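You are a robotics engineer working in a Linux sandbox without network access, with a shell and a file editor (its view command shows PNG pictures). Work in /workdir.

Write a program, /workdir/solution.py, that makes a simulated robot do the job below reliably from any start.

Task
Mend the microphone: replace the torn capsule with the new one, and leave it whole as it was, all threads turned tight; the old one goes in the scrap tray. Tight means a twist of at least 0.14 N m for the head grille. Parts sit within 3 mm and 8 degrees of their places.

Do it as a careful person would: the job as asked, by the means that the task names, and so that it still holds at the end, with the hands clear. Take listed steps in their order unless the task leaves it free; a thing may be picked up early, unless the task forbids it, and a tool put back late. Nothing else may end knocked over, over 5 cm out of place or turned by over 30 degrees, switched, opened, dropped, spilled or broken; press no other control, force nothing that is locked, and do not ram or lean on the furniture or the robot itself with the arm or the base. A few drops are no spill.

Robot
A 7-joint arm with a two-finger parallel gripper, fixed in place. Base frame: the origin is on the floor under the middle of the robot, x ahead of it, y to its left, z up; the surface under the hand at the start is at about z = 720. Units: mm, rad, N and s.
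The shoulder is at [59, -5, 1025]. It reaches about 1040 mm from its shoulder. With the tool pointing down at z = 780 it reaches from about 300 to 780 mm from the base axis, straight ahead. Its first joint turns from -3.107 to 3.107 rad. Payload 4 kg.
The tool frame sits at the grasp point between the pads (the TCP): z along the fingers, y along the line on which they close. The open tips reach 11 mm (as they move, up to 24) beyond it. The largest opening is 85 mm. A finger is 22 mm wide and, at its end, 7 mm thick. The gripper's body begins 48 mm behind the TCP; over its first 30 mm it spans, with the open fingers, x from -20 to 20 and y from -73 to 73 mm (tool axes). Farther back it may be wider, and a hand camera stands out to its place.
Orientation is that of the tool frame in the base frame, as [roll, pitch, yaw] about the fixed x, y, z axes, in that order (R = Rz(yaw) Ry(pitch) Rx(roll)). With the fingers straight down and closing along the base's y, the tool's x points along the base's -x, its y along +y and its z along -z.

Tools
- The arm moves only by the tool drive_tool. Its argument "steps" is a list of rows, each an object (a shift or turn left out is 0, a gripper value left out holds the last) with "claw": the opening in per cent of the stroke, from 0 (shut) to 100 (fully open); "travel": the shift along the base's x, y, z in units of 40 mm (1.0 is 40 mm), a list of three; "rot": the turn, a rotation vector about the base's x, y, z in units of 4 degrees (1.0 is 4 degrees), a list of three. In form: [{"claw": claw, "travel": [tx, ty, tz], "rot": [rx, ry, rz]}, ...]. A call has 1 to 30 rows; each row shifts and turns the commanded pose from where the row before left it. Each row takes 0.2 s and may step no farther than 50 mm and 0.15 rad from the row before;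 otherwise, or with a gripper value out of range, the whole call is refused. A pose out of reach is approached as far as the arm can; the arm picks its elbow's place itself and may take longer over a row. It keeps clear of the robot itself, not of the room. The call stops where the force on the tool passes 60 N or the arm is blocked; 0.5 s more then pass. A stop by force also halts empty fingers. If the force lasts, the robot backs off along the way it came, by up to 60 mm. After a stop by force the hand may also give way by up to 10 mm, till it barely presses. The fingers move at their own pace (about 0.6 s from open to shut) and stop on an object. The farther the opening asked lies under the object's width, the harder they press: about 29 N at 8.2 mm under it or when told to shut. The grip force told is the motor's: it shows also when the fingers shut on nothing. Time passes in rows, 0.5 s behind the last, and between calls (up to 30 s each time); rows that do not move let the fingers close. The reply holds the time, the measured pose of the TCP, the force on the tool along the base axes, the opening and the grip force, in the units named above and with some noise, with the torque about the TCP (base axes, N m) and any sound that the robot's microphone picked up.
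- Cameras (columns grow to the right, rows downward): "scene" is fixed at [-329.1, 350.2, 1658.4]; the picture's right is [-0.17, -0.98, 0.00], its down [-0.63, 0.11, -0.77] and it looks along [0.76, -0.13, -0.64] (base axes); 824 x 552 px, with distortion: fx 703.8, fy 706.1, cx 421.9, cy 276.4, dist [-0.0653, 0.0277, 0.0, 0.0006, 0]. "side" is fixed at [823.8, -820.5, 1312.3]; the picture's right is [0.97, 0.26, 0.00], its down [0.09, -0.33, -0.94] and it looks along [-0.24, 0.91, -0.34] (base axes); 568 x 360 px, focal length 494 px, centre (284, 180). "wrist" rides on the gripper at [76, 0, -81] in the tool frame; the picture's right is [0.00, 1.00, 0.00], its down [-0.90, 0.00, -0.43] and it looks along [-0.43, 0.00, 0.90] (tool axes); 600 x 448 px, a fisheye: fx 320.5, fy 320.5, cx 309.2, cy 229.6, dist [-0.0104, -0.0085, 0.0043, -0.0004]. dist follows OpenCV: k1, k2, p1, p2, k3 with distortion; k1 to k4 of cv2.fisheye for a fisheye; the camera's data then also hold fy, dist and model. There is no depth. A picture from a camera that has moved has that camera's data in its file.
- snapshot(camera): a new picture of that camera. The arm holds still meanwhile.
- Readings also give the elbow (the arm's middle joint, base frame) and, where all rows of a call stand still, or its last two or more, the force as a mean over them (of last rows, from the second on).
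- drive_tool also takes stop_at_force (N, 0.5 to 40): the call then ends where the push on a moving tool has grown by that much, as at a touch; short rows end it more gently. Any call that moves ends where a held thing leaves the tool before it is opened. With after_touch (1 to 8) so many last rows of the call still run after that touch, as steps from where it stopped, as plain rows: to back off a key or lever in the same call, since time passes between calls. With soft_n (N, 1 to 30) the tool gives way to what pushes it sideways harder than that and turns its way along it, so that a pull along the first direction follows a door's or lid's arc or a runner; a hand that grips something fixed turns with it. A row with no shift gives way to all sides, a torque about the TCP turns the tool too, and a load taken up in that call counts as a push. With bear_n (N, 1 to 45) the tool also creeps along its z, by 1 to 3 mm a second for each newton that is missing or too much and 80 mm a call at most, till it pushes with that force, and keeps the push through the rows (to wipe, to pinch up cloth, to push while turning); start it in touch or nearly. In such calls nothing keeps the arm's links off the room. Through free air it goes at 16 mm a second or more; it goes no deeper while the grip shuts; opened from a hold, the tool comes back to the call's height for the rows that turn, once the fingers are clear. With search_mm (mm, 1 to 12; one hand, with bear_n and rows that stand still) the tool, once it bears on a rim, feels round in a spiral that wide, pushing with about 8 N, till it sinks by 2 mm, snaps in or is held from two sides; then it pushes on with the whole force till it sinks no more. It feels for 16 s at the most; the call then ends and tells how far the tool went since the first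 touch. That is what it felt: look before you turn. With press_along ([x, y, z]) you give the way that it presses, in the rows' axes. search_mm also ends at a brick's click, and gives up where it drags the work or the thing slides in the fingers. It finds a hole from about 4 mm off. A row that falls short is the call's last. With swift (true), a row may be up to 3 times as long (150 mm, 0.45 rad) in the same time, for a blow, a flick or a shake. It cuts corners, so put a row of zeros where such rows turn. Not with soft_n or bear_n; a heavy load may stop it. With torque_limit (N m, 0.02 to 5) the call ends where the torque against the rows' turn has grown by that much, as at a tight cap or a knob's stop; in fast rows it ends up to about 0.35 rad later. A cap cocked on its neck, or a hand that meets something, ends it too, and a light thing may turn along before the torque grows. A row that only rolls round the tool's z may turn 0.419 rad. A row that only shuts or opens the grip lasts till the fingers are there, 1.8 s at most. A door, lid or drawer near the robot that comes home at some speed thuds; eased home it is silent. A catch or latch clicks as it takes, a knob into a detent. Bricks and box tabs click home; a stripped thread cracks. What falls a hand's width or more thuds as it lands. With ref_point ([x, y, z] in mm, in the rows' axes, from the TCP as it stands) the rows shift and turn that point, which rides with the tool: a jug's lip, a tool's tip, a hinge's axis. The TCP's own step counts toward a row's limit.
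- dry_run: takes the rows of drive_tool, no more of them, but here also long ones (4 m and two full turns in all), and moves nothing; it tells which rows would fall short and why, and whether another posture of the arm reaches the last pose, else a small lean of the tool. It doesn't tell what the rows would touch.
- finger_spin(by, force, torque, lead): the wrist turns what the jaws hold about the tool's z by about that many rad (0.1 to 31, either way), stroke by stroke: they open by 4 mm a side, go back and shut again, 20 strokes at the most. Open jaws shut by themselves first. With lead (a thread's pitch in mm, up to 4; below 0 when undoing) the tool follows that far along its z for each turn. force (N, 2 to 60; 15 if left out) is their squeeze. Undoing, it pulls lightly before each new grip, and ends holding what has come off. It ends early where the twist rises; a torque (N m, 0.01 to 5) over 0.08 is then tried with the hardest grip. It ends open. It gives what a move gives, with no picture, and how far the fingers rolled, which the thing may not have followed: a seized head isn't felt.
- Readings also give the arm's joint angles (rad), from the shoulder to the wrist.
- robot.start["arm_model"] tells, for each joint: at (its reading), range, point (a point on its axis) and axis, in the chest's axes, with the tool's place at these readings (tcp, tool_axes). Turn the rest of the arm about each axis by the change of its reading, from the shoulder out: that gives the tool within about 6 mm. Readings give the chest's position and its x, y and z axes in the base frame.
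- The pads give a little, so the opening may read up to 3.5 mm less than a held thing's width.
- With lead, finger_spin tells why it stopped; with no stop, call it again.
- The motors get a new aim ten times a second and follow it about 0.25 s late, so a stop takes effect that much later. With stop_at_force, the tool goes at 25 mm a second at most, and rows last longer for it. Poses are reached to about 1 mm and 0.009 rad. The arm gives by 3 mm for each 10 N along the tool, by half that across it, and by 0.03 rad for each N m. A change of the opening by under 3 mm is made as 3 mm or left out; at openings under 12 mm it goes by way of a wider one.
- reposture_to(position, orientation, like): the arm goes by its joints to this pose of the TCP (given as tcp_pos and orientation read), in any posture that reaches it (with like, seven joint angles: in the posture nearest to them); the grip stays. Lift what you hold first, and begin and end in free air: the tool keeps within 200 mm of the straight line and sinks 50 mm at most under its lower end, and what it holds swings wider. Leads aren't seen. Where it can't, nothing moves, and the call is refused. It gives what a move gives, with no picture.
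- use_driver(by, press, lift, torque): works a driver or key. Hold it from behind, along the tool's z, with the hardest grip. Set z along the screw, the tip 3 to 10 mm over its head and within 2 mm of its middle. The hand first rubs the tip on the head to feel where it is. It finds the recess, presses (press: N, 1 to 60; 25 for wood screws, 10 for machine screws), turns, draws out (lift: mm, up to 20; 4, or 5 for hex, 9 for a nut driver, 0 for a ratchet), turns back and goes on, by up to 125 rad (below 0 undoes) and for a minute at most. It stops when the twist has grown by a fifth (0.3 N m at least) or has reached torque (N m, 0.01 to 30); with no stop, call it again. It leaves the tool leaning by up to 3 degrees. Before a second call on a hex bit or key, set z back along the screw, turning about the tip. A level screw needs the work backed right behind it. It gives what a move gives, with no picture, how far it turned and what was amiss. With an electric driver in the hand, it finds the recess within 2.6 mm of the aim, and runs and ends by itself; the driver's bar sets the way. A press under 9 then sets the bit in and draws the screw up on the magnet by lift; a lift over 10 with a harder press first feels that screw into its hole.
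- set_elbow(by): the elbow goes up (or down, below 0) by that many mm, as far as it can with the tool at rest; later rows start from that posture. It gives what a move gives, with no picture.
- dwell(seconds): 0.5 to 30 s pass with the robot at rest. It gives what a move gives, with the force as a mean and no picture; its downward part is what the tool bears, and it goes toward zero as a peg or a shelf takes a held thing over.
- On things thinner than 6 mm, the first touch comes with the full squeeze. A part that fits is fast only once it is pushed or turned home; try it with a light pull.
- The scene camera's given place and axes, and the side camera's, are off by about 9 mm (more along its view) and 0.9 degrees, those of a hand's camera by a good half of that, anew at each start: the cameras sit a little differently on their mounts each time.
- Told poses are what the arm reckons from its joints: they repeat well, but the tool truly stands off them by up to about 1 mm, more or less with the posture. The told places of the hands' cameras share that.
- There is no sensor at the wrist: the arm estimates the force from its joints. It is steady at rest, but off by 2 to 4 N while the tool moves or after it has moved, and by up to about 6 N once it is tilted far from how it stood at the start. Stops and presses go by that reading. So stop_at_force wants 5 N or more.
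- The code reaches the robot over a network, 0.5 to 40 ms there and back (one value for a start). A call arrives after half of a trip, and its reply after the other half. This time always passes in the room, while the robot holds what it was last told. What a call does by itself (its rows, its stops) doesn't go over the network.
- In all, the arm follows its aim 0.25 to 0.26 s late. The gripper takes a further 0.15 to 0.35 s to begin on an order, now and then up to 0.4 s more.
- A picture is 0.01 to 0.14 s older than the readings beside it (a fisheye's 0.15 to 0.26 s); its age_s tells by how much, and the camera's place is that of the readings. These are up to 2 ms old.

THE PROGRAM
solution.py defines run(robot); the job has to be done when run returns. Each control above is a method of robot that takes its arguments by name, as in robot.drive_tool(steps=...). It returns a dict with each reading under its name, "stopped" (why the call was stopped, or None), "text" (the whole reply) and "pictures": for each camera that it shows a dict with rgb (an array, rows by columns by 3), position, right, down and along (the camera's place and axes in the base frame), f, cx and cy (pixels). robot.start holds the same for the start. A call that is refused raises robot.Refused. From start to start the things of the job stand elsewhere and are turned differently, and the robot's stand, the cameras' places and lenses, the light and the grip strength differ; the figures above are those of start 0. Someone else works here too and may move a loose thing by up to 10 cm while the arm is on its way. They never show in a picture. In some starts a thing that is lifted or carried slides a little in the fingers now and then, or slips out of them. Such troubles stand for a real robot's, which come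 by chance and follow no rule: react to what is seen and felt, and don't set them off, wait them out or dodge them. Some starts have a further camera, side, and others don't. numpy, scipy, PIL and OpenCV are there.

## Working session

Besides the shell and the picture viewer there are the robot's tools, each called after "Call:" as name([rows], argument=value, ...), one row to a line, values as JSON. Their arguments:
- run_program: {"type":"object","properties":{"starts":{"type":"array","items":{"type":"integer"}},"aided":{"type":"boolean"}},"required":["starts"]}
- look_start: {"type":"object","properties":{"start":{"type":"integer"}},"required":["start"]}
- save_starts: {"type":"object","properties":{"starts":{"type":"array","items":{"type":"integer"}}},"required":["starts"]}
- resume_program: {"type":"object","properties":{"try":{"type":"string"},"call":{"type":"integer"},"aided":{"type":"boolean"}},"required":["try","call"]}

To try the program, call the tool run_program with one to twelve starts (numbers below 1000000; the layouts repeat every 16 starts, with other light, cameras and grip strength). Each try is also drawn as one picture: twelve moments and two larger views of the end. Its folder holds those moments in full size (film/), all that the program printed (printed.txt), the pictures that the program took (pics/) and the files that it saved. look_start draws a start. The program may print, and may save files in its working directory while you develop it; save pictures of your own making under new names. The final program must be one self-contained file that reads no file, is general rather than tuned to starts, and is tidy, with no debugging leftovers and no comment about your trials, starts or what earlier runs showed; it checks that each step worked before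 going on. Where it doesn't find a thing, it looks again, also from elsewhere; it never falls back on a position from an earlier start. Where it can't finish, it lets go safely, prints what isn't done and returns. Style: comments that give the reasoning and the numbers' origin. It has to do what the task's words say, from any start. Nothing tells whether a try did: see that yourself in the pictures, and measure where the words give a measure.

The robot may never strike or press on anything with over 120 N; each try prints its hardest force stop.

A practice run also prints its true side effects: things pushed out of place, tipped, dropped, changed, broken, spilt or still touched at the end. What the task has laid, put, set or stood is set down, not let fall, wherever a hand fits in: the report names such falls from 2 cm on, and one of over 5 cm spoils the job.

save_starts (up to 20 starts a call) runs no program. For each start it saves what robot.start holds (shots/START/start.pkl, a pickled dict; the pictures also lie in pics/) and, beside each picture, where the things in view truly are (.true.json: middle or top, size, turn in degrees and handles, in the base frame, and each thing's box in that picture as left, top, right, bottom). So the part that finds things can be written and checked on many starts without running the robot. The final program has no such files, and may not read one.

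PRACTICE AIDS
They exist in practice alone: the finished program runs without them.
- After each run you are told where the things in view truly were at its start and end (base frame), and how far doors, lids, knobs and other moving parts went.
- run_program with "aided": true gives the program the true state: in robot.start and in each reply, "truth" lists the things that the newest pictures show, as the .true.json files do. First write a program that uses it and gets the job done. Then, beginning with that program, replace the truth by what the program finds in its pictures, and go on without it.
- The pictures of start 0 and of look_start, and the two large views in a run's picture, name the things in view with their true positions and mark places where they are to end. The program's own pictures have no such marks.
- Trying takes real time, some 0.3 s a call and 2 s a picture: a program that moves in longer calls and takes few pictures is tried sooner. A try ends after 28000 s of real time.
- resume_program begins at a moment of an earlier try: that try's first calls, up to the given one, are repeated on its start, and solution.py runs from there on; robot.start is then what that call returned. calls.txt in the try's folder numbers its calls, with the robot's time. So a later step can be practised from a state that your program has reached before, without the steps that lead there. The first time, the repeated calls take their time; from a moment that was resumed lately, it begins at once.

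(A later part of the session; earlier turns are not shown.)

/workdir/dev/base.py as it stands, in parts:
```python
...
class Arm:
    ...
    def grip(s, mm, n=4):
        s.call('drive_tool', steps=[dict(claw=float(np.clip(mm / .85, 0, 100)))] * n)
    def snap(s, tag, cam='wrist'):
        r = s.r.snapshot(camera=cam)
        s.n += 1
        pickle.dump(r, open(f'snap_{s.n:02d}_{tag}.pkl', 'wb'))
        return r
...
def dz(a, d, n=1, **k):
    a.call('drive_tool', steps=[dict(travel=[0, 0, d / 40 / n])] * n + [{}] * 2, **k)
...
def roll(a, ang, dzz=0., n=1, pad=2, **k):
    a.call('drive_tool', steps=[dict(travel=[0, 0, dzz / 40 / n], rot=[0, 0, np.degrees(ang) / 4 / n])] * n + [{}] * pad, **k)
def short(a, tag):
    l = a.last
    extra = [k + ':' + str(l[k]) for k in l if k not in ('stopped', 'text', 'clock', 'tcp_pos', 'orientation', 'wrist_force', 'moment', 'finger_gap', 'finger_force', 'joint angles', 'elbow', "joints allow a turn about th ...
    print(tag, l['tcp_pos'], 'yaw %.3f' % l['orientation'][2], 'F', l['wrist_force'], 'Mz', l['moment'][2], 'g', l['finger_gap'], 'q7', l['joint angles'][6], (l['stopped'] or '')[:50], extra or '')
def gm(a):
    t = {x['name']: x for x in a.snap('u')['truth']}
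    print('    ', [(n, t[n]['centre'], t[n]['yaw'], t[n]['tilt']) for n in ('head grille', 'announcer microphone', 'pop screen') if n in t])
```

```bash
cd /workdir; d=$(ls -d runs/*/ | tail -1); head -n -12 $d/printed.txt; tail -1 $d/calls.txt
```

```text
down [567.4, 199.7, 886.9] yaw -1.510 F [0.6, -0.9, -0.3] Mz 0.12 g 85.0 q7 -1.869  
grip [567.2, 199.5, 887.7] yaw -1.512 F [-2.2, -0.8, 0.4] Mz 0.06 g 53.2 q7 -1.871  
 s [567.2, 199.5, 887.7] yaw -1.493 F [-2.5, -1.0, -0.1] Mz -0.17 g 53.2 q7 -1.855  
 s [567.3, 199.5, 887.7] yaw -1.461 F [-2.2, -1.3, -0.5] Mz -0.12 g 53.2 q7 -1.827  
 s [567.3, 199.5, 887.8] yaw -1.435 F [-0.2, -0.6, -1.2] Mz -0.12 g 53.2 q7 -1.805  
 s [567.3, 199.5, 887.8] yaw -1.400 F [0.1, -0.3, -1.2] Mz -0.18 g 53.2 q7 -1.775  
 s [567.3, 199.5, 887.8] yaw -1.372 F [0.3, -0.6, -1.4] Mz -0.26 g 53.2 q7 -1.751  
 s [567.4, 199.5, 887.8] yaw -1.335 F [0.3, -0.5, -0.6] Mz -0.29 g 53.2 q7 -1.717  
 ccw [568.0, 200.0, 888.1] yaw -0.328 F [0.3, -0.2, -0.1] Mz 0.13 g 53.2 q7 -0.841  
 ccw [568.1, 200.3, 888.3] yaw 0.670 F [-0.5, 2.2, 0.1] Mz 0.1 g 53.2 q7 0.014  
 ccw [567.5, 200.7, 888.9] yaw 1.674 F [-2.2, 2.2, 1.6] Mz 0.13 g 53.2 q7 0.878  
 ccw [566.8, 200.5, 889.2] yaw 2.670 F [-2.1, 2.2, 1.3] Mz 0.01 g 53.2 q7 1.751  
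 pull [566.9, 200.5, 889.2] yaw 2.670 F [-1.0, 3.0, -3.7] Mz 0.01 g 53.2 q7 1.751  
     [('head grille', [568.0, 200.0, 876.0], -165.0, 0), ('announcer microphone', [568.0, 200.0, 795.0], -45.0, 0)]
grip [567.4, 199.6, 888.0] yaw -1.332 F [-2.0, -0.9, -0.4] Mz 0.13 g 54.2 q7 -1.089  
 ccw [567.8, 199.9, 888.3] yaw -0.326 F [0.3, -0.6, -0.3] Mz 0.07 g 54.2 q7 -0.194  
 ccw [567.9, 200.3, 888.3] yaw 0.670 F [0.0, 0.9, 0.1] Mz 0.11 g 54.2 q7 0.679  
 ccw [567.5, 200.5, 888.6] yaw 1.672 F [-1.7, 1.5, 2.5] Mz 0.11 g 54.2 q7 1.557  
 ccw [566.9, 200.2, 889.0] yaw 2.676 F [-1.5, 2.4, 1.6] Mz -0.09 g 54.2 q7 2.414  
 pull [566.9, 200.3, 889.0] yaw 2.672 F [-1.7, 1.2, -4.2] Mz -0.06 g 54.2 q7 2.412  
     [('head grille', [568.0, 200.0, 877.0], 64.0, 0), ('announcer microphone', [568.0, 200.0, 795.0], -45.0, 0)]
grip [567.6, 199.9, 887.8] yaw -1.328 F [-2.3, -1.3, -1.0] Mz 0.12 g 53.5 q7 -1.014  
 ccw [567.7, 199.9, 888.0] yaw -0.328 F [0.0, 0.4, -0.8] Mz 0.16 g 53.5 q7 -0.099  
 ccw [567.7, 200.1, 888.3] yaw 0.674 F [0.2, -0.4, -0.9] Mz 0.2 g 53.5 q7 0.794  
 ccw [567.6, 199.9, 888.4] yaw 1.676 F [-0.1, -0.3, -1.5] Mz 0.13 g 53.5 q7 1.665  
 ccw [567.5, 199.9, 888.7] yaw 2.676 F [-2.0, 0.0, 2.3] Mz 0.08 g 53.5 q7 2.525  
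 pull [567.5, 199.9, 888.7] yaw 2.674 F [-2.0, 0.5, -4.3] Mz 0.12 g 53.5 q7 2.524  
     [('head grille', [568.0, 200.0, 878.0], -67.0, 0), ('announcer microphone', [568.0, 200.0, 795.0], -45.0, 0)]
grip [567.6, 199.9, 887.8] yaw -1.329 F [-2.1, -1.0, 0.1] Mz 0.08 g 53.5 q7 -0.993  
 ccw [567.7, 199.9, 888.0] yaw -0.323 F [-1.3, 0.1, -1.3] Mz 0.34 g 53.5 q7 -0.065  
 ccw [567.6, 200.0, 888.6] yaw 0.672 F [-1.3, -0.7, -1.0] Mz 0.08 g 53.5 q7 0.827  
 ccw [567.5, 200.2, 888.8] yaw 1.677 F [-1.1, -1.1, 0.5] Mz 0.03 g 53.5 q7 1.705  
 ccw [567.4, 200.2, 889.1] yaw 2.679 F [-2.3, -0.3, 2.3] Mz 0.01 g 53.5 q7 2.573  
 pull [567.4, 200.2, 889.1] yaw 2.677 F [-0.9, -0.1, -5.6] Mz 0.04 g 53.5 q7 2.569  
     [('head grille', [568.0, 200.0, 879.0], 163.0, 0), ('announcer microphone', [568.0, 200.0, 795.0], -45.0, 0)]
grip [567.5, 199.9, 888.6] yaw -1.321 F [-1.9, -1.7, 0.2] Mz 0.08 g 54.2 q7 -0.934  
 ccw [567.7, 199.9, 888.9] yaw -0.321 F [0.0, -0.8, 1.8] Mz 0.07 g 54.2 q7 0.012  
 ccw [567.7, 200.1, 889.1] yaw 0.677 F [0.2, -1.6, 2.9] Mz -0.03 g 54.2 q7 0.93  
 ccw [567.7, 200.0, 889.2] yaw 1.683 F [-0.4, -0.5, 2.3] Mz -0.02 g 54.2 q7 1.827  
 ccw [567.6, 199.9, 889.2] yaw 2.684 F [-0.7, -0.5, 2.3] Mz 0.05 g 54.2 q7 2.712  
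 pull [567.3, 199.9, 890.9] yaw 2.679 F [0.2, -0.2, -1.9] Mz -0.04 g 54.2 q7 2.707  
     [('head grille', [568.0, 200.0, 879.0], 32.0, 0), ('announcer microphone', [568.0, 200.0, 795.0], -45.0, 0)]
grip [567.4, 199.3, 888.5] yaw -1.321 F [-1.5, -0.2, -1.2] Mz -0.03 g 53.2 q7 -0.925  
 ccw [567.5, 199.4, 888.6] yaw -0.323 F [0.3, 0.2, -1.5] Mz 0.15 g 53.2 q7 0.019  
83 165.6 s snapshot
```

```bash
cd /workdir; cat > dev/e1.py <<'EOF'
def run(robot):
    a = Arm(robot)
    a.last = robot.dwell(seconds=0.5)
    for i in range(8):
        dz(a, -1)
        if a.last['wrist_force'][2] > 3: break
    short(a, 'on')
    for s in range(7):
        for i in range(4):
            roll(a, -1.0, -1.5 / 6.283, 10, torque_limit=0.3); short(a, ' cw')
            if a.last['stopped']: break
        stop = a.last['stopped']
        gm(a)
        if stop: break
        a.grip(66)
        roll(a, 4, 0, 12)
        a.grip(60); a.grip(45); dz(a, -1); short(a, 'grip')
    for i in range(14):
        roll(a, -0.02); short(a, ' s')
        if i % 3 == 2: gm(a)
    gm(a)
EOF
cat dev/base.py dev/e1.py > solution.py
```

```text
(no output)
```

Call:
resume_program(try="014_start0", call=83, aided=true)

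```text
start 0: the program ran to its end; ended at 261 s after 57 calls; force stops 0; side effects: mic grille is still touched; picture: runs/015_start0/film.png
truly, at the start (base frame, mm): capsule middle [653.0, 73.0, 761.0], turned -45.0 degrees; head grille middle [568.0, 200.0, 875.0], turned -45.0 degrees; scrap tray top [469.0, 363.0, 736.0], turned -45.0 degrees; announcer microphone middle [568.0, 200.0, 795.0], turned -45.0 degrees; blue work board middle [547.0, 179.0, 733.0], turned -45.0 degrees
truly, at the end (base frame, mm): capsule middle [653.0, 73.0, 761.0], turned -45.0 degrees; head grille middle [568.0, 200.0, 876.0], turned 94.0 degrees; scrap tray top [469.0, 363.0, 736.0], turned -45.0 degrees; announcer microphone middle [568.0, 200.0, 795.0], turned -45.0 degrees; blue work board middle [547.0, 179.0, 733.0], turned -45.0 degrees; scrap tray middle [469.0, 363.0, 743.0], turned -45.0 degrees; microphone leaflet middle [721.0, 433.0, 853.0], turned -38.0 degrees; red synthesiser plug middle [887.0, -51.0, 727.0], turned -45.0 degrees
cw [568.2, 199.9, 884.3] yaw 0.684 F [-0.7, -0.2, -2.2] Mz 0.0 g 54.2 q7 -0.241  
 cw [568.1, 199.7, 884.2] yaw -0.319 F [0.4, 0.3, -0.7] Mz 0.12 g 54.2 q7 -1.129  
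 cw [567.9, 199.6, 883.9] yaw -1.319 F [0.3, -1.3, -1.2] Mz 0.14 g 54.2 q7 -2.005  
     [('head grille', [568.0, 200.0, 876.0], 163.0, 0), ('announcer microphone', [568.0, 200.0, 795.0], -45.0, 0)]
grip [567.7, 199.8, 883.8] yaw 2.686 F [0.2, -0.7, 2.0] Mz -0.11 g 53.5 q7 1.56  
 cw [567.9, 199.9, 883.5] yaw 1.771 F [0.2, -0.8, -0.2] Mz 0.23 g 53.5 q7 0.7 stopped in row 10: the torque grew by the amount a ['stopped in row 10:the torque grew by the amount asked; the commanded pose is now the measured one']
     [('head grille', [568.0, 200.0, 876.0], 110.0, 0), ('announcer microphone', [568.0, 200.0, 795.0], -45.0, 0)]
 s [567.9, 199.9, 883.5] yaw 1.749 F [0.2, -0.5, -1.1] Mz 0.24 g 53.5 q7 0.679  
 s [567.9, 199.9, 883.5] yaw 1.731 F [-0.1, -0.7, -1.2] Mz 0.24 g 53.5 q7 0.663  
 s [567.9, 199.9, 883.5] yaw 1.709 F [0.1, -0.8, -1.2] Mz 0.19 g 53.5 q7 0.642  
     [('head grille', [568.0, 200.0, 876.0], 107.0, 0), ('announcer microphone', [568.0, 200.0, 795.0], -45.0, 0)]
 s [567.9, 199.9, 883.5] yaw 1.691 F [0.3, -0.9, -1.2] Mz 0.19 g 53.5 q7 0.627  
 s [567.9, 199.9, 883.5] yaw 1.668 F [0.4, -0.9, -1.2] Mz 0.24 g 53.5 q7 0.607  
 s [567.9, 199.9, 883.5] yaw 1.651 F [0.5, -0.9, -1.6] Mz 0.21 g 53.5 q7 0.59  
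     [('head grille', [568.0, 200.0, 876.0], 104.0, 0), ('announcer microphone', [568.0, 200.0, 795.0], -45.0, 0)]
 s [567.9, 199.9, 883.5] yaw 1.630 F [0.8, -1.1, -1.0] Mz 0.23 g 53.5 q7 0.571  
 s [567.9, 199.9, 883.5] yaw 1.613 F [0.9, -1.0, -1.1] Mz 0.17 g 53.5 q7 0.553  
 s [567.9, 199.9, 883.5] yaw 1.590 F [0.7, -0.8, -1.2] Mz 0.19 g 53.5 q7 0.534  
     [('head grille', [568.0, 200.0, 876.0], 100.0, 0), ('announcer microphone', [568.0, 200.0, 795.0], -45.0, 0)]
 s [567.9, 199.9, 883.5] yaw 1.572 F [0.4, -0.9, -1.3] Mz 0.18 g 53.5 q7 0.518  
 s [567.9, 199.9, 883.5] yaw 1.550 F [0.2, -0.6, -1.5] Mz 0.14 g 53.5 q7 0.497  
 s [567.9, 199.9, 883.5] yaw 1.532 F [0.3, -0.9, -1.5] Mz 0.15 g 53.5 q7 0.482  
     [('head grille', [568.0, 200.0, 876.0], 97.0, 0), ('announcer microphone', [568.0, 200.0, 795.0], -45.0, 0)]
 s [567.9, 199.9, 883.5] yaw 1.510 F [-0.2, -0.9, -1.7] Mz 0.15 g 53.5 q7 0.463  
 s [567.9, 199.9, 883.5] yaw 1.489 F [0.2, -1.1, -1.8] Mz 0.16 g 53.5 q7 0.442  
     [('head grille', [568.0, 200.0, 876.0], 94.0, 0), ('announcer microphone', [568.0, 200.0, 795.0], -45.0, 0)]
```

```bash
cd /workdir; d=$(ls -d runs/*/ | tail -1); head -n -18 $d/printed.txt; tail -1 $d/calls.txt
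```

```text
on [568.0, 199.7, 887.8] yaw 2.685 F [-0.2, -0.4, 3.8] Mz 0.05 g 53.9 q7 2.749  
 cw [567.5, 199.6, 887.6] yaw 1.686 F [-0.5, -0.4, 3.9] Mz 0.17 g 53.9 q7 1.874  
 cw [567.4, 199.6, 887.4] yaw 0.688 F [-0.4, 0.1, 1.8] Mz 0.12 g 53.9 q7 0.972  
 cw [567.3, 199.8, 887.2] yaw -0.316 F [-1.0, 0.2, 1.9] Mz 0.08 g 53.9 q7 0.044  
 cw [567.6, 200.1, 887.1] yaw -1.314 F [0.0, -0.7, 1.6] Mz 0.04 g 53.9 q7 -0.909  
     [('head grille', [568.0, 200.0, 878.0], -99.0, 0), ('announcer microphone', [568.0, 200.0, 795.0], -45.0, 0)]
grip [567.5, 200.0, 886.5] yaw 2.684 F [-0.1, -0.4, 1.3] Mz 0.16 g 53.2 q7 1.616  
 cw [567.6, 200.0, 886.2] yaw 1.683 F [-0.1, -0.5, 1.9] Mz 0.13 g 53.2 q7 0.693  
 cw [567.6, 199.9, 886.0] yaw 0.682 F [-0.2, -0.1, 1.9] Mz 0.07 g 53.2 q7 -0.208  
 cw [567.5, 199.8, 885.7] yaw -0.319 F [-1.3, -1.2, 2.2] Mz 0.18 g 53.2 q7 -1.079  
 cw [567.6, 199.7, 885.4] yaw -1.316 F [-0.6, 0.0, -2.0] Mz 0.04 g 53.2 q7 -1.937  
     [('head grille', [568.0, 200.0, 877.0], 32.0, 0), ('announcer microphone', [568.0, 200.0, 795.0], -45.0, 0)]
grip [567.9, 200.1, 884.8] yaw 2.681 F [-0.6, 0.5, 2.6] Mz 0.18 g 54.2 q7 1.588  
 cw [568.1, 200.1, 884.6] yaw 1.684 F [1.3, 2.4, 1.9] Mz 0.1 g 54.2 q7 0.665  
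 cw [568.2, 199.9, 884.3] yaw 0.684 F [-0.7, -0.2, -2.2] Mz 0.0 g 54.2 q7 -0.241  
 cw [568.1, 199.7, 884.2] yaw -0.319 F [0.4, 0.3, -0.7] Mz 0.12 g 54.2 q7 -1.129  
 cw [567.9, 199.6, 883.9] yaw -1.319 F [0.3, -1.3, -1.2] Mz 0.14 g 54.2 q7 -2.005  
     [('head grille', [568.0, 200.0, 876.0], 163.0, 0), ('announcer microphone', [568.0, 200.0, 795.0], -45.0, 0)]
grip [567.7, 199.8, 883.8] yaw 2.686 F [0.2, -0.7, 2.0] Mz -0.11 g 53.5 q7 1.56  
 cw [567.9, 199.9, 883.5] yaw 1.771 F [0.2, -0.8, -0.2] Mz 0.23 g 53.5 q7 0.7 stopped in row 10: the torque grew by the amount a ['stopped in row 10:the torque grew by the amount asked; the commanded pose is now the measured one']
     [('head grille', [568.0, 200.0, 876.0], 110.0, 0), ('announcer microphone', [568.0, 200.0, 795.0], -45.0, 0)]
 s [567.9, 199.9, 883.5] yaw 1.749 F [0.2, -0.5, -1.1] Mz 0.24 g 53.5 q7 0.679  
140 260.8 s snapshot
```

```bash
cd /workdir; ls; cat dev/base.py; cat dev/e1.py; ls runs; tail -5 runs/015_start0/calls.txt; tail -20 runs/015_start0/printed.txt
```

```text
dev
pics
runs
shots
solution.py
start0
v
import numpy as np, pickle, time
from scipy.spatial.transform import Rotation as Rot

def down(yaw):
    """tool down, yaw=0: closing along base y, camera toward the robot"""
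    return Rot.from_euler('z', yaw).as_matrix() @ np.diag([-1., 1., -1.])

class Arm:
    def __init__(s, robot):
        s.r = robot; s.last = robot.start; s.claw = 100.; s.n = 0
    @property
    def p(s): return np.array(s.last['tcp_pos'], float)
    @property
    def R(s): return Rot.from_euler('xyz', s.last['orientation']).as_matrix()
    def log(s, tag, full=False):
        l = s.last
        print(tag, 't', l['clock'], 'p', l['tcp_pos'], 'o', l['orientation'], 'F', l['wrist_force'], 'M', l['moment'], 'gap', l['finger_gap'], l['finger_force'], 'q', l['joint angles'], 'stop', l['stopped'])
        if full: print('   TEXT', l['text'].replace('\n', ' | '))
    def call(s, name, **k):
        s.last = getattr(s.r, name)(**k); return s.last
    def rows(s, p, R, step=40., rstep=0.12):
        d = np.asarray(p, float) - s.p
        w = Rot.from_matrix(R @ s.R.T).as_rotvec()
        n = int(max(1, np.ceil(np.linalg.norm(d) / step), np.ceil(np.linalg.norm(w) / rstep)))
        return [dict(travel=list(map(float, d / n / 40)), rot=list(map(float, np.degrees(w) / n / 4))) for _ in range(n)]
    def go(s, p, R=None, step=40., rstep=0.12, **k):
        R = s.R if R is None else R
        rows = s.rows(p, R, step, rstep)
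        while rows:
            s.call('drive_tool', steps=rows[:30], **k); rows = rows[30:]
            if s.last['stopped']: break
        return s.last
    def grip(s, mm, n=4):
        s.call('drive_tool', steps=[dict(claw=float(np.clip(mm / .85, 0, 100)))] * n)
    def snap(s, tag, cam='wrist'):
        r = s.r.snapshot(camera=cam)
        s.n += 1
        pickle.dump(r, open(f'snap_{s.n:02d}_{tag}.pkl', 'wb'))
        return r
def truth(r, name):
    t = r['truth']
    return [x for x in t if x['name'] == name]
def wrap(a): return (a + np.pi) % (2 * np.pi) - np.pi
def repost(a, p, yaw):
    q1 = np.arctan2(p[1], p[0] - 60)
    like = [q1, 0.6, 0, 1.3, 0, 1.3, wrap(np.pi + yaw - q1)]
    a.call('reposture_to', position=list(map(float, p)), orientation=list(map(float, Rot.from_matrix(down(yaw)).as_euler('xyz'))), like=list(map(float, like)))
def tr(a, names=('head grille','announcer microphone')):
    print('     ', [(x['name'], x.get('centre'), x['yaw'], x.get('tilt'), x.get('foot_top_z')) for x in a.last['truth'] if x['name'] in names or 'foam' in x['name'] or 'torn' in x['name']])
def dz(a, d, n=1, **k):
    a.call('drive_tool', steps=[dict(travel=[0, 0, d / 40 / n])] * n + [{}] * 2, **k)
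def B(x, y, z, c=(547, 179), yaw=np.radians(-45)):
    return np.array([c[0] + x * np.cos(yaw) - y * np.sin(yaw), c[1] + x * np.sin(yaw) + y * np.cos(yaw), z])
def alltruth(r):
    for x in r['truth']:
        if x['name'] not in ('blue work board', 'scrap tray', 'microphone leaflet') and 'plug' not in x['name']: print('     ', x)
def roll(a, ang, dzz=0., n=1, pad=2, **k):
    a.call('drive_tool', steps=[dict(travel=[0, 0, dzz / 40 / n], rot=[0, 0, np.degrees(ang) / 4 / n])] * n + [{}] * pad, **k)
def short(a, tag):
    l = a.last
    extra = [k + ':' + str(l[k]) for k in l if k not in ('stopped', 'text', 'clock', 'tcp_pos', 'orientation', 'wrist_force', 'moment', 'finger_gap', 'finger_force', 'joint angles', 'elbow', "joints allow a turn about the tool's z of", 'chest position', 'chest axes', 'truth', 'pictures', 'mean force')]
    print(tag, l['tcp_pos'], 'yaw %.3f' % l['orientation'][2], 'F', l['wrist_force'], 'Mz', l['moment'][2], 'g', l['finger_gap'], 'q7', l['joint angles'][6], (l['stopped'] or '')[:50], extra or '')
def gm(a):
    t = {x['name']: x for x in a.snap('u')['truth']}
    print('    ', [(n, t[n]['centre'], t[n]['yaw'], t[n]['tilt']) for n in ('head grille', 'announcer microphone', 'pop screen') if n in t])
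def run(robot):
    a = Arm(robot)
    a.last = robot.dwell(seconds=0.5)
    for i in range(8):
        dz(a, -1)
        if a.last['wrist_force'][2] > 3: break
    short(a, 'on')
    for s in range(7):
        for i in range(4):
            roll(a, -1.0, -1.5 / 6.283, 10, torque_limit=0.3); short(a, ' cw')
            if a.last['stopped']: break
        stop = a.last['stopped']
        gm(a)
        if stop: break
        a.grip(66)
        roll(a, 4, 0, 12)
        a.grip(60); a.grip(45); dz(a, -1); short(a, 'grip')
    for i in range(14):
        roll(a, -0.02); short(a, ' s')
        if i % 3 == 2: gm(a)
    gm(a)
002_start0
003_start0
004_start0
005_start0
006_start0
007_start0
008_start0
009_start0
010_start0
011_start0
012_start0
013_start0
014_start0
015_start0
136 258.6 s drive_tool
137 258.6 s snapshot
138 259.7 s drive_tool
139 260.8 s drive_tool
140 260.8 s snapshot
     [('head grille', [568.0, 200.0, 876.0], 110.0, 0), ('announcer microphone', [568.0, 200.0, 795.0], -45.0, 0)]
 s [567.9, 199.9, 883.5] yaw 1.749 F [0.2, -0.5, -1.1] Mz 0.24 g 53.5 q7 0.679  
 s [567.9, 199.9, 883.5] yaw 1.731 F [-0.1, -0.7, -1.2] Mz 0.24 g 53.5 q7 0.663  
 s [567.9, 199.9, 883.5] yaw 1.709 F [0.1, -0.8, -1.2] Mz 0.19 g 53.5 q7 0.642  
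     [('head grille', [568.0, 200.0, 876.0], 107.0, 0), ('announcer microphone', [568.0, 200.0, 795.0], -45.0, 0)]
 s [567.9, 199.9, 883.5] yaw 1.691 F [0.3, -0.9, -1.2] Mz 0.19 g 53.5 q7 0.627  
 s [567.9, 199.9, 883.5] yaw 1.668 F [0.4, -0.9, -1.2] Mz 0.24 g 53.5 q7 0.607  
 s [567.9, 199.9, 883.5] yaw 1.651 F [0.5, -0.9, -1.6] Mz 0.21 g 53.5 q7 0.59  
     [('head grille', [568.0, 200.0, 876.0], 104.0, 0), ('announcer microphone', [568.0, 200.0, 795.0], -45.0, 0)]
 s [567.9, 199.9, 883.5] yaw 1.630 F [0.8, -1.1, -1.0] Mz 0.23 g 53.5 q7 0.571  
 s [567.9, 199.9, 883.5] yaw 1.613 F [0.9, -1.0, -1.1] Mz 0.17 g 53.5 q7 0.553  
 s [567.9, 199.9, 883.5] yaw 1.590 F [0.7, -0.8, -1.2] Mz 0.19 g 53.5 q7 0.534  
     [('head grille', [568.0, 200.0, 876.0], 100.0, 0), ('announcer microphone', [568.0, 200.0, 795.0], -45.0, 0)]
 s [567.9, 199.9, 883.5] yaw 1.572 F [0.4, -0.9, -1.3] Mz 0.18 g 53.5 q7 0.518  
 s [567.9, 199.9, 883.5] yaw 1.550 F [0.2, -0.6, -1.5] Mz 0.14 g 53.5 q7 0.497  
 s [567.9, 199.9, 883.5] yaw 1.532 F [0.3, -0.9, -1.5] Mz 0.15 g 53.5 q7 0.482  
     [('head grille', [568.0, 200.0, 876.0], 97.0, 0), ('announcer microphone', [568.0, 200.0, 795.0], -45.0, 0)]
 s [567.9, 199.9, 883.5] yaw 1.510 F [-0.2, -0.9, -1.7] Mz 0.15 g 53.5 q7 0.463  
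 s [567.9, 199.9, 883.5] yaw 1.489 F [0.2, -1.1, -1.8] Mz 0.16 g 53.5 q7 0.442  
     [('head grille', [568.0, 200.0, 876.0], 94.0, 0), ('announcer microphone', [568.0, 200.0, 795.0], -45.0, 0)]
```

```bash
cd /workdir; cat > dev/e1.py <<'EOF'
def run(robot):
    a = Arm(robot)
    a.last = robot.dwell(seconds=0.5)
    for i in range(8):
        roll(a, -0.25, -0.06, 3); short(a, ' cw')
    gm(a)
    for i in range(24):
        roll(a, -0.035); short(a, ' s')
        if i % 2 == 1: gm(a)
    print(a.last['text'])
    a.grip(66); short(a, 'open'); gm(a)
EOF
cat dev/base.py dev/e1.py > solution.py
```

```text
(no output)
```

Call:
resume_program(try="015_start0", call=140, aided=true)

```text
start 0: the program ran to its end; ended at 305 s after 48 calls; force stops 0; side effects: none; picture: runs/016_start0/film.png
truly, at the start (base frame, mm): capsule middle [653.0, 73.0, 761.0], turned -45.0 degrees; head grille middle [568.0, 200.0, 875.0], turned -45.0 degrees; scrap tray top [469.0, 363.0, 736.0], turned -45.0 degrees; announcer microphone middle [568.0, 200.0, 795.0], turned -45.0 degrees; blue work board middle [547.0, 179.0, 733.0], turned -45.0 degrees
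truly, at the end (base frame, mm): capsule middle [653.0, 73.0, 761.0], turned -45.0 degrees; head grille middle [568.0, 200.0, 875.0], turned -68.0 degrees; scrap tray top [469.0, 363.0, 736.0], turned -45.0 degrees; announcer microphone middle [568.0, 200.0, 795.0], turned -45.0 degrees; blue work board middle [547.0, 179.0, 733.0], turned -45.0 degrees; scrap tray middle [469.0, 363.0, 743.0], turned -45.0 degrees; microphone leaflet middle [721.0, 433.0, 853.0], turned -38.0 degrees; red synthesiser plug middle [887.0, -51.0, 727.0], turned -45.0 degrees
4 g 53.5 q7 -1.74  
     [('head grille', [568.0, 200.0, 876.0], -44.0, 0), ('announcer microphone', [568.0, 200.0, 795.0], -45.0, 0)]
 s [567.9, 199.6, 882.8] yaw -0.967 F [-1.1, 0.0, -4.0] Mz 0.16 g 53.5 q7 -1.77  
 s [567.9, 199.6, 882.8] yaw -0.998 F [-1.2, -0.1, -4.4] Mz 0.19 g 53.5 q7 -1.794  
     [('head grille', [568.0, 200.0, 876.0], -48.0, 0), ('announcer microphone', [568.0, 200.0, 795.0], -45.0, 0)]
 s [567.9, 199.6, 882.8] yaw -1.033 F [-0.9, -0.2, -4.4] Mz 0.19 g 53.5 q7 -1.824  
 s [567.9, 199.6, 882.8] yaw -1.068 F [-1.7, -1.9, -3.9] Mz 0.2 g 53.5 q7 -1.854  
     [('head grille', [568.0, 200.0, 876.0], -52.0, 0), ('announcer microphone', [568.0, 200.0, 795.0], -45.0, 0)]
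 s [567.8, 199.6, 882.8] yaw -1.106 F [-1.7, -2.1, -3.3] Mz 0.23 g 53.5 q7 -1.89  
 s [567.8, 199.6, 882.8] yaw -1.138 F [-0.7, -0.5, -3.5] Mz 0.21 g 53.5 q7 -1.913  
     [('head grille', [568.0, 200.0, 875.0], -56.0, 0), ('announcer microphone', [568.0, 200.0, 795.0], -45.0, 0)]
 s [567.8, 199.6, 882.8] yaw -1.176 F [-0.8, -0.6, -3.7] Mz 0.13 g 53.5 q7 -1.944  
 s [567.8, 199.6, 882.8] yaw -1.211 F [-1.6, -2.7, -3.5] Mz 0.11 g 53.5 q7 -1.974  
     [('head grille', [568.0, 200.0, 875.0], -60.0, 0), ('announcer microphone', [568.0, 200.0, 795.0], -45.0, 0)]
 s [567.8, 199.6, 882.8] yaw -1.241 F [-0.9, -0.9, -4.3] Mz 0.12 g 53.5 q7 -2.0  
 s [567.8, 199.6, 882.8] yaw -1.281 F [-1.8, -2.9, -4.0] Mz 0.04 g 53.5 q7 -2.046  
     [('head grille', [568.0, 200.0, 875.0], -64.0, 0), ('announcer microphone', [568.0, 200.0, 795.0], -45.0, 0)]
 s [567.8, 199.6, 882.8] yaw -1.313 F [-1.1, -0.7, -4.3] Mz 0.03 g 53.5 q7 -2.072  
 s [567.8, 199.6, 882.8] yaw -1.351 F [-1.3, -0.5, -4.3] Mz 0.08 g 53.5 q7 -2.103  
     [('head grille', [568.0, 200.0, 875.0], -68.0, 0), ('announcer microphone', [568.0, 200.0, 795.0], -45.0, 0)]
clock: 302.3
tcp_pos: [567.8, 199.6, 882.8]
orientation: [3.14, -0.002, -1.351]
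wrist_force: [-1.3, -0.5, -4.3]
mean force: [-1.28, -0.48, -4.33]
moment: [0.16, -0.4, 0.08]
finger_gap: 53.5
finger_force: 28.1
joint angles: [0.017, 0.81, -0.675, 1.361, 0.52, 1.152, -2.103]
elbow: [361.8, -1.2, 1317.9]
joints allow a turn about the tool's z of: [1.92, -5.585]
chest position: [0.2, 0.1, 1024.8]
chest axes: [[1.0, 0.0, -0.0002], [0.0, 1.0, -0.0001], [0.0002, 0.0001, 1.0]]
open [567.5, 200.1, 883.1] yaw -1.351 F [-0.3, -0.2, 0.1] Mz 0.03 g 65.5 q7 -2.105  
     [('head grille', [568.0, 200.0, 875.0], -68.0, 0), ('announcer microphone', [568.0, 200.0, 795.0], -45.0, 0)]
```

```bash
cd /workdir; head -36 runs/016_start0/printed.txt | cut -c1-150; tail -3 runs/016_start0/calls.txt
```

```text
 cw [568.0, 200.1, 883.2] yaw 1.237 F [0.1, 0.1, -0.6] Mz 0.18 g 53.5 q7 0.208  
 cw [568.0, 200.1, 883.1] yaw 0.989 F [-0.7, -0.2, -1.1] Mz -0.05 g 53.5 q7 -0.024  
 cw [568.0, 200.1, 883.1] yaw 0.740 F [-0.1, -1.8, -1.8] Mz 0.12 g 53.5 q7 -0.248  
 cw [568.0, 200.0, 883.0] yaw 0.492 F [-0.5, -1.4, -0.8] Mz -0.03 g 53.5 q7 -0.478  
 cw [568.0, 200.0, 882.9] yaw 0.241 F [0.1, -1.4, 0.0] Mz 0.0 g 53.5 q7 -0.698  
 cw [568.0, 199.9, 882.9] yaw -0.007 F [-0.9, -1.0, -0.4] Mz -0.03 g 53.5 q7 -0.925  
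 cw [568.0, 199.8, 882.8] yaw -0.257 F [-1.6, -0.6, -0.3] Mz 0.05 g 53.5 q7 -1.14  
 cw [567.9, 199.7, 883.0] yaw -0.509 F [-0.5, -0.2, -0.1] Mz 0.12 g 53.5 q7 -1.367  
     [('head grille', [568.0, 200.0, 876.0], -20.0, 0), ('announcer microphone', [568.0, 200.0, 795.0], -45.0, 0)]
 s [567.9, 199.7, 883.0] yaw -0.541 F [-0.5, 0.0, -0.4] Mz 0.14 g 53.5 q7 -1.395  
 s [567.9, 199.7, 883.0] yaw -0.576 F [-0.5, 0.2, -3.0] Mz 0.18 g 53.5 q7 -1.424  
     [('head grille', [568.0, 200.0, 876.0], -24.0, 0), ('announcer microphone', [568.0, 200.0, 795.0], -45.0, 0)]
 s [567.9, 199.7, 883.0] yaw -0.615 F [-0.6, 0.2, -3.4] Mz 0.22 g 53.5 q7 -1.456  
 s [567.9, 199.7, 883.0] yaw -0.646 F [-1.1, 0.6, -3.3] Mz 0.24 g 53.5 q7 -1.482  
     [('head grille', [568.0, 200.0, 876.0], -28.0, 0), ('announcer microphone', [568.0, 200.0, 795.0], -45.0, 0)]
 s [567.9, 199.7, 883.0] yaw -0.686 F [-0.4, 0.0, -3.9] Mz 0.17 g 53.5 q7 -1.518  
 s [567.9, 199.7, 883.0] yaw -0.714 F [-0.7, -0.2, -3.9] Mz 0.18 g 53.5 q7 -1.541  
     [('head grille', [568.0, 200.0, 876.0], -32.0, 0), ('announcer microphone', [568.0, 200.0, 795.0], -45.0, 0)]
 s [567.9, 199.6, 883.0] yaw -0.752 F [-0.6, 0.3, -4.3] Mz 0.18 g 53.5 q7 -1.587  
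 s [567.9, 199.6, 882.9] yaw -0.792 F [-0.6, -0.8, -4.3] Mz 0.2 g 53.5 q7 -1.621  
     [('head grille', [568.0, 200.0, 876.0], -36.0, 0), ('announcer microphone', [568.0, 200.0, 795.0], -45.0, 0)]
 s [567.9, 199.6, 882.9] yaw -0.824 F [-0.6, -0.8, -4.4] Mz 0.24 g 53.5 q7 -1.648  
 s [567.9, 199.6, 882.9] yaw -0.858 F [-0.7, -0.7, -3.8] Mz 0.22 g 53.5 q7 -1.677  
     [('head grille', [568.0, 200.0, 876.0], -40.0, 0), ('announcer microphone', [568.0, 200.0, 795.0], -45.0, 0)]
 s [567.9, 199.6, 882.9] yaw -0.894 F [-0.7, -0.5, -3.5] Mz 0.21 g 53.5 q7 -1.707  
 s [567.9, 199.6, 882.9] yaw -0.932 F [-0.5, -0.4, -4.2] Mz 0.14 g 53.5 q7 -1.74  
     [('head grille', [568.0, 200.0, 876.0], -44.0, 0), ('announcer microphone', [568.0, 200.0, 795.0], -45.0, 0)]
 s [567.9, 199.6, 882.8] yaw -0.967 F [-1.1, 0.0, -4.0] Mz 0.16 g 53.5 q7 -1.77  
 s [567.9, 199.6, 882.8] yaw -0.998 F [-1.2, -0.1, -4.4] Mz 0.19 g 53.5 q7 -1.794  
     [('head grille', [568.0, 200.0, 876.0], -48.0, 0), ('announcer microphone', [568.0, 200.0, 795.0], -45.0, 0)]
 s [567.9, 199.6, 882.8] yaw -1.033 F [-0.9, -0.2, -4.4] Mz 0.19 g 53.5 q7 -1.824  
 s [567.9, 199.6, 882.8] yaw -1.068 F [-1.7, -1.9, -3.9] Mz 0.2 g 53.5 q7 -1.854  
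     [('head grille', [568.0, 200.0, 876.0], -52.0, 0), ('announcer microphone', [568.0, 200.0, 795.0], -45.0, 0)]
 s [567.8, 199.6, 882.8] yaw -1.106 F [-1.7, -2.1, -3.3] Mz 0.23 g 53.5 q7 -1.89  
 s [567.8, 199.6, 882.8] yaw -1.138 F [-0.7, -0.5, -3.5] Mz 0.21 g 53.5 q7 -1.913  
     [('head grille', [568.0, 200.0, 875.0], -56.0, 0), ('announcer microphone', [568.0, 200.0, 795.0], -45.0, 0)]
186 302.3 s snapshot
187 304.6 s drive_tool
188 304.6 s snapshot
```

```bash
cd /workdir; cat > dev/e1.py <<'EOF'
def run(robot):
    a = Arm(robot)
    a.last = robot.dwell(seconds=0.5)
    roll(a, 4.2, 0, 12)
    a.grip(60); a.grip(45); short(a, 'grip')
    for i in range(6):
        roll(a, -0.25, -0.06, 3); short(a, ' cw')
    gm(a)
    for i in range(36):
        roll(a, -0.05); short(a, ' s')
        if i % 2 == 1:
            t = {x['name']: x for x in a.snap('u')['truth']}
            print('    ', t['head grille']['yaw'], t['announcer microphone']['yaw'], t['announcer microphone']['centre'])
            if t['announcer microphone']['yaw'] < -52: break
    print(a.last['text'])
    a.grip(66); short(a, 'open'); gm(a)
EOF
cat dev/base.py dev/e1.py > solution.py
```

```text
(no output)
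```

Call:
resume_program(try="016_start0", call=188, aided=true)

```text
start 0: the program ran to its end; ended at 367 s after 67 calls; force stops 0; side effects: none; picture: runs/017_start0/film.png
truly, at the start (base frame, mm): capsule middle [653.0, 73.0, 761.0], turned -45.0 degrees; head grille middle [568.0, 200.0, 875.0], turned -45.0 degrees; scrap tray top [469.0, 363.0, 736.0], turned -45.0 degrees; announcer microphone middle [568.0, 200.0, 795.0], turned -45.0 degrees; blue work board middle [547.0, 179.0, 733.0], turned -45.0 degrees
truly, at the end (base frame, mm): capsule middle [653.0, 73.0, 761.0], turned -45.0 degrees; head grille middle [568.0, 200.0, 875.0], turned 114.0 degrees; scrap tray top [469.0, 363.0, 736.0], turned -45.0 degrees; announcer microphone middle [568.0, 200.0, 795.0], turned -46.0 degrees; blue work board middle [547.0, 179.0, 733.0], turned -45.0 degrees; scrap tray middle [469.0, 363.0, 743.0], turned -45.0 degrees; microphone leaflet middle [721.0, 433.0, 853.0], turned -38.0 degrees; red synthesiser plug middle [887.0, -51.0, 727.0], turned -45.0 degrees
.8, 882.8] yaw 0.400 F [-0.1, -0.8, -3.7] Mz 0.25 g 53.5 q7 -0.586  
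 s [567.9, 199.8, 882.8] yaw 0.351 F [-0.6, -0.9, -3.7] Mz 0.24 g 53.5 q7 -0.628  
     149.0 -45.0 [568.0, 200.0, 795.0]
 s [567.9, 199.8, 882.8] yaw 0.307 F [-0.7, -0.9, -3.9] Mz 0.19 g 53.5 q7 -0.667  
 s [567.9, 199.8, 882.8] yaw 0.257 F [-1.1, -0.2, -3.4] Mz 0.26 g 53.5 q7 -0.71  
     144.0 -45.0 [568.0, 200.0, 795.0]
 s [567.9, 199.8, 882.8] yaw 0.204 F [-1.2, 0.2, -3.8] Mz 0.19 g 53.5 q7 -0.759  
 s [567.9, 199.8, 882.8] yaw 0.155 F [-1.3, -0.2, -3.7] Mz 0.29 g 53.5 q7 -0.801  
     138.0 -45.0 [568.0, 200.0, 795.0]
 s [567.9, 199.8, 882.8] yaw 0.107 F [-0.7, -1.1, -3.2] Mz 0.27 g 53.5 q7 -0.843  
 s [567.9, 199.8, 882.8] yaw 0.060 F [-0.5, -1.0, -3.8] Mz 0.32 g 53.5 q7 -0.885  
     133.0 -45.0 [568.0, 200.0, 795.0]
 s [567.9, 199.8, 882.7] yaw 0.004 F [-0.5, -0.4, -3.7] Mz 0.34 g 53.5 q7 -0.932  
 s [567.9, 199.8, 882.7] yaw -0.043 F [-0.8, -0.6, -3.5] Mz 0.32 g 53.5 q7 -0.974  
     127.0 -45.0 [568.0, 200.0, 795.0]
 s [567.9, 199.8, 882.7] yaw -0.091 F [-1.2, -0.7, -3.3] Mz 0.35 g 53.5 q7 -1.016  
 s [568.2, 199.7, 883.0] yaw -0.147 F [-1.2, -0.3, -3.7] Mz 0.21 g 53.2 q7 -1.061  
     123.0 -45.0 [568.0, 200.0, 795.0]
 s [568.1, 199.9, 883.4] yaw -0.196 F [-0.9, -0.3, -1.4] Mz 0.27 g 52.8 q7 -1.115  
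 s [568.1, 199.9, 883.3] yaw -0.239 F [-0.3, -0.9, -1.5] Mz 0.34 g 52.8 q7 -1.152  
     120.0 -45.0 [568.0, 200.0, 795.0]
 s [568.1, 199.9, 883.3] yaw -0.288 F [-0.2, -0.9, -1.0] Mz 0.32 g 52.8 q7 -1.196  
 s [568.1, 199.9, 883.3] yaw -0.333 F [-0.3, -0.6, -0.3] Mz 0.57 g 52.8 q7 -1.234  
     115.0 -45.0 [568.0, 200.0, 795.0]
 s [567.5, 200.1, 883.5] yaw -0.372 F [-1.7, -0.3, -0.7] Mz 0.96 g 52.8 q7 -1.267  
 s [567.7, 200.1, 883.5] yaw -0.421 F [-0.5, 0.5, -1.0] Mz 0.98 g 53.2 q7 -1.311  
     114.0 -46.0 [568.0, 200.0, 795.0]
clock: 364.6
tcp_pos: [567.7, 200.1, 883.5]
orientation: [3.14, -0.002, -0.421]
wrist_force: [-0.5, 0.5, -1.0]
mean force: [-0.41, 0.59, -1.01]
moment: [0.03, -0.11, 0.98]
finger_gap: 53.2
finger_force: 27.6
joint angles: [-0.08, 0.895, -0.923, 1.358, 0.721, 1.237, -1.311]
elbow: [382.9, -34.1, 1291.9]
joints allow a turn about the tool's z of: [2.967, -4.712]
chest position: [0.1, -0.0, 1024.8]
chest axes: [[1.0, 0.0, 0.0], [0.0, 1.0, 0.0], [0.0, 0.0, 1.0]]
open [567.7, 200.1, 883.4] yaw -0.447 F [-0.1, 0.2, -0.7] Mz 0.05 g 66.5 q7 -1.333  
     [('head grille', [568.0, 200.0, 875.0], 114.0, 0), ('announcer microphone', [568.0, 200.0, 795.0], -46.0, 0)]
```

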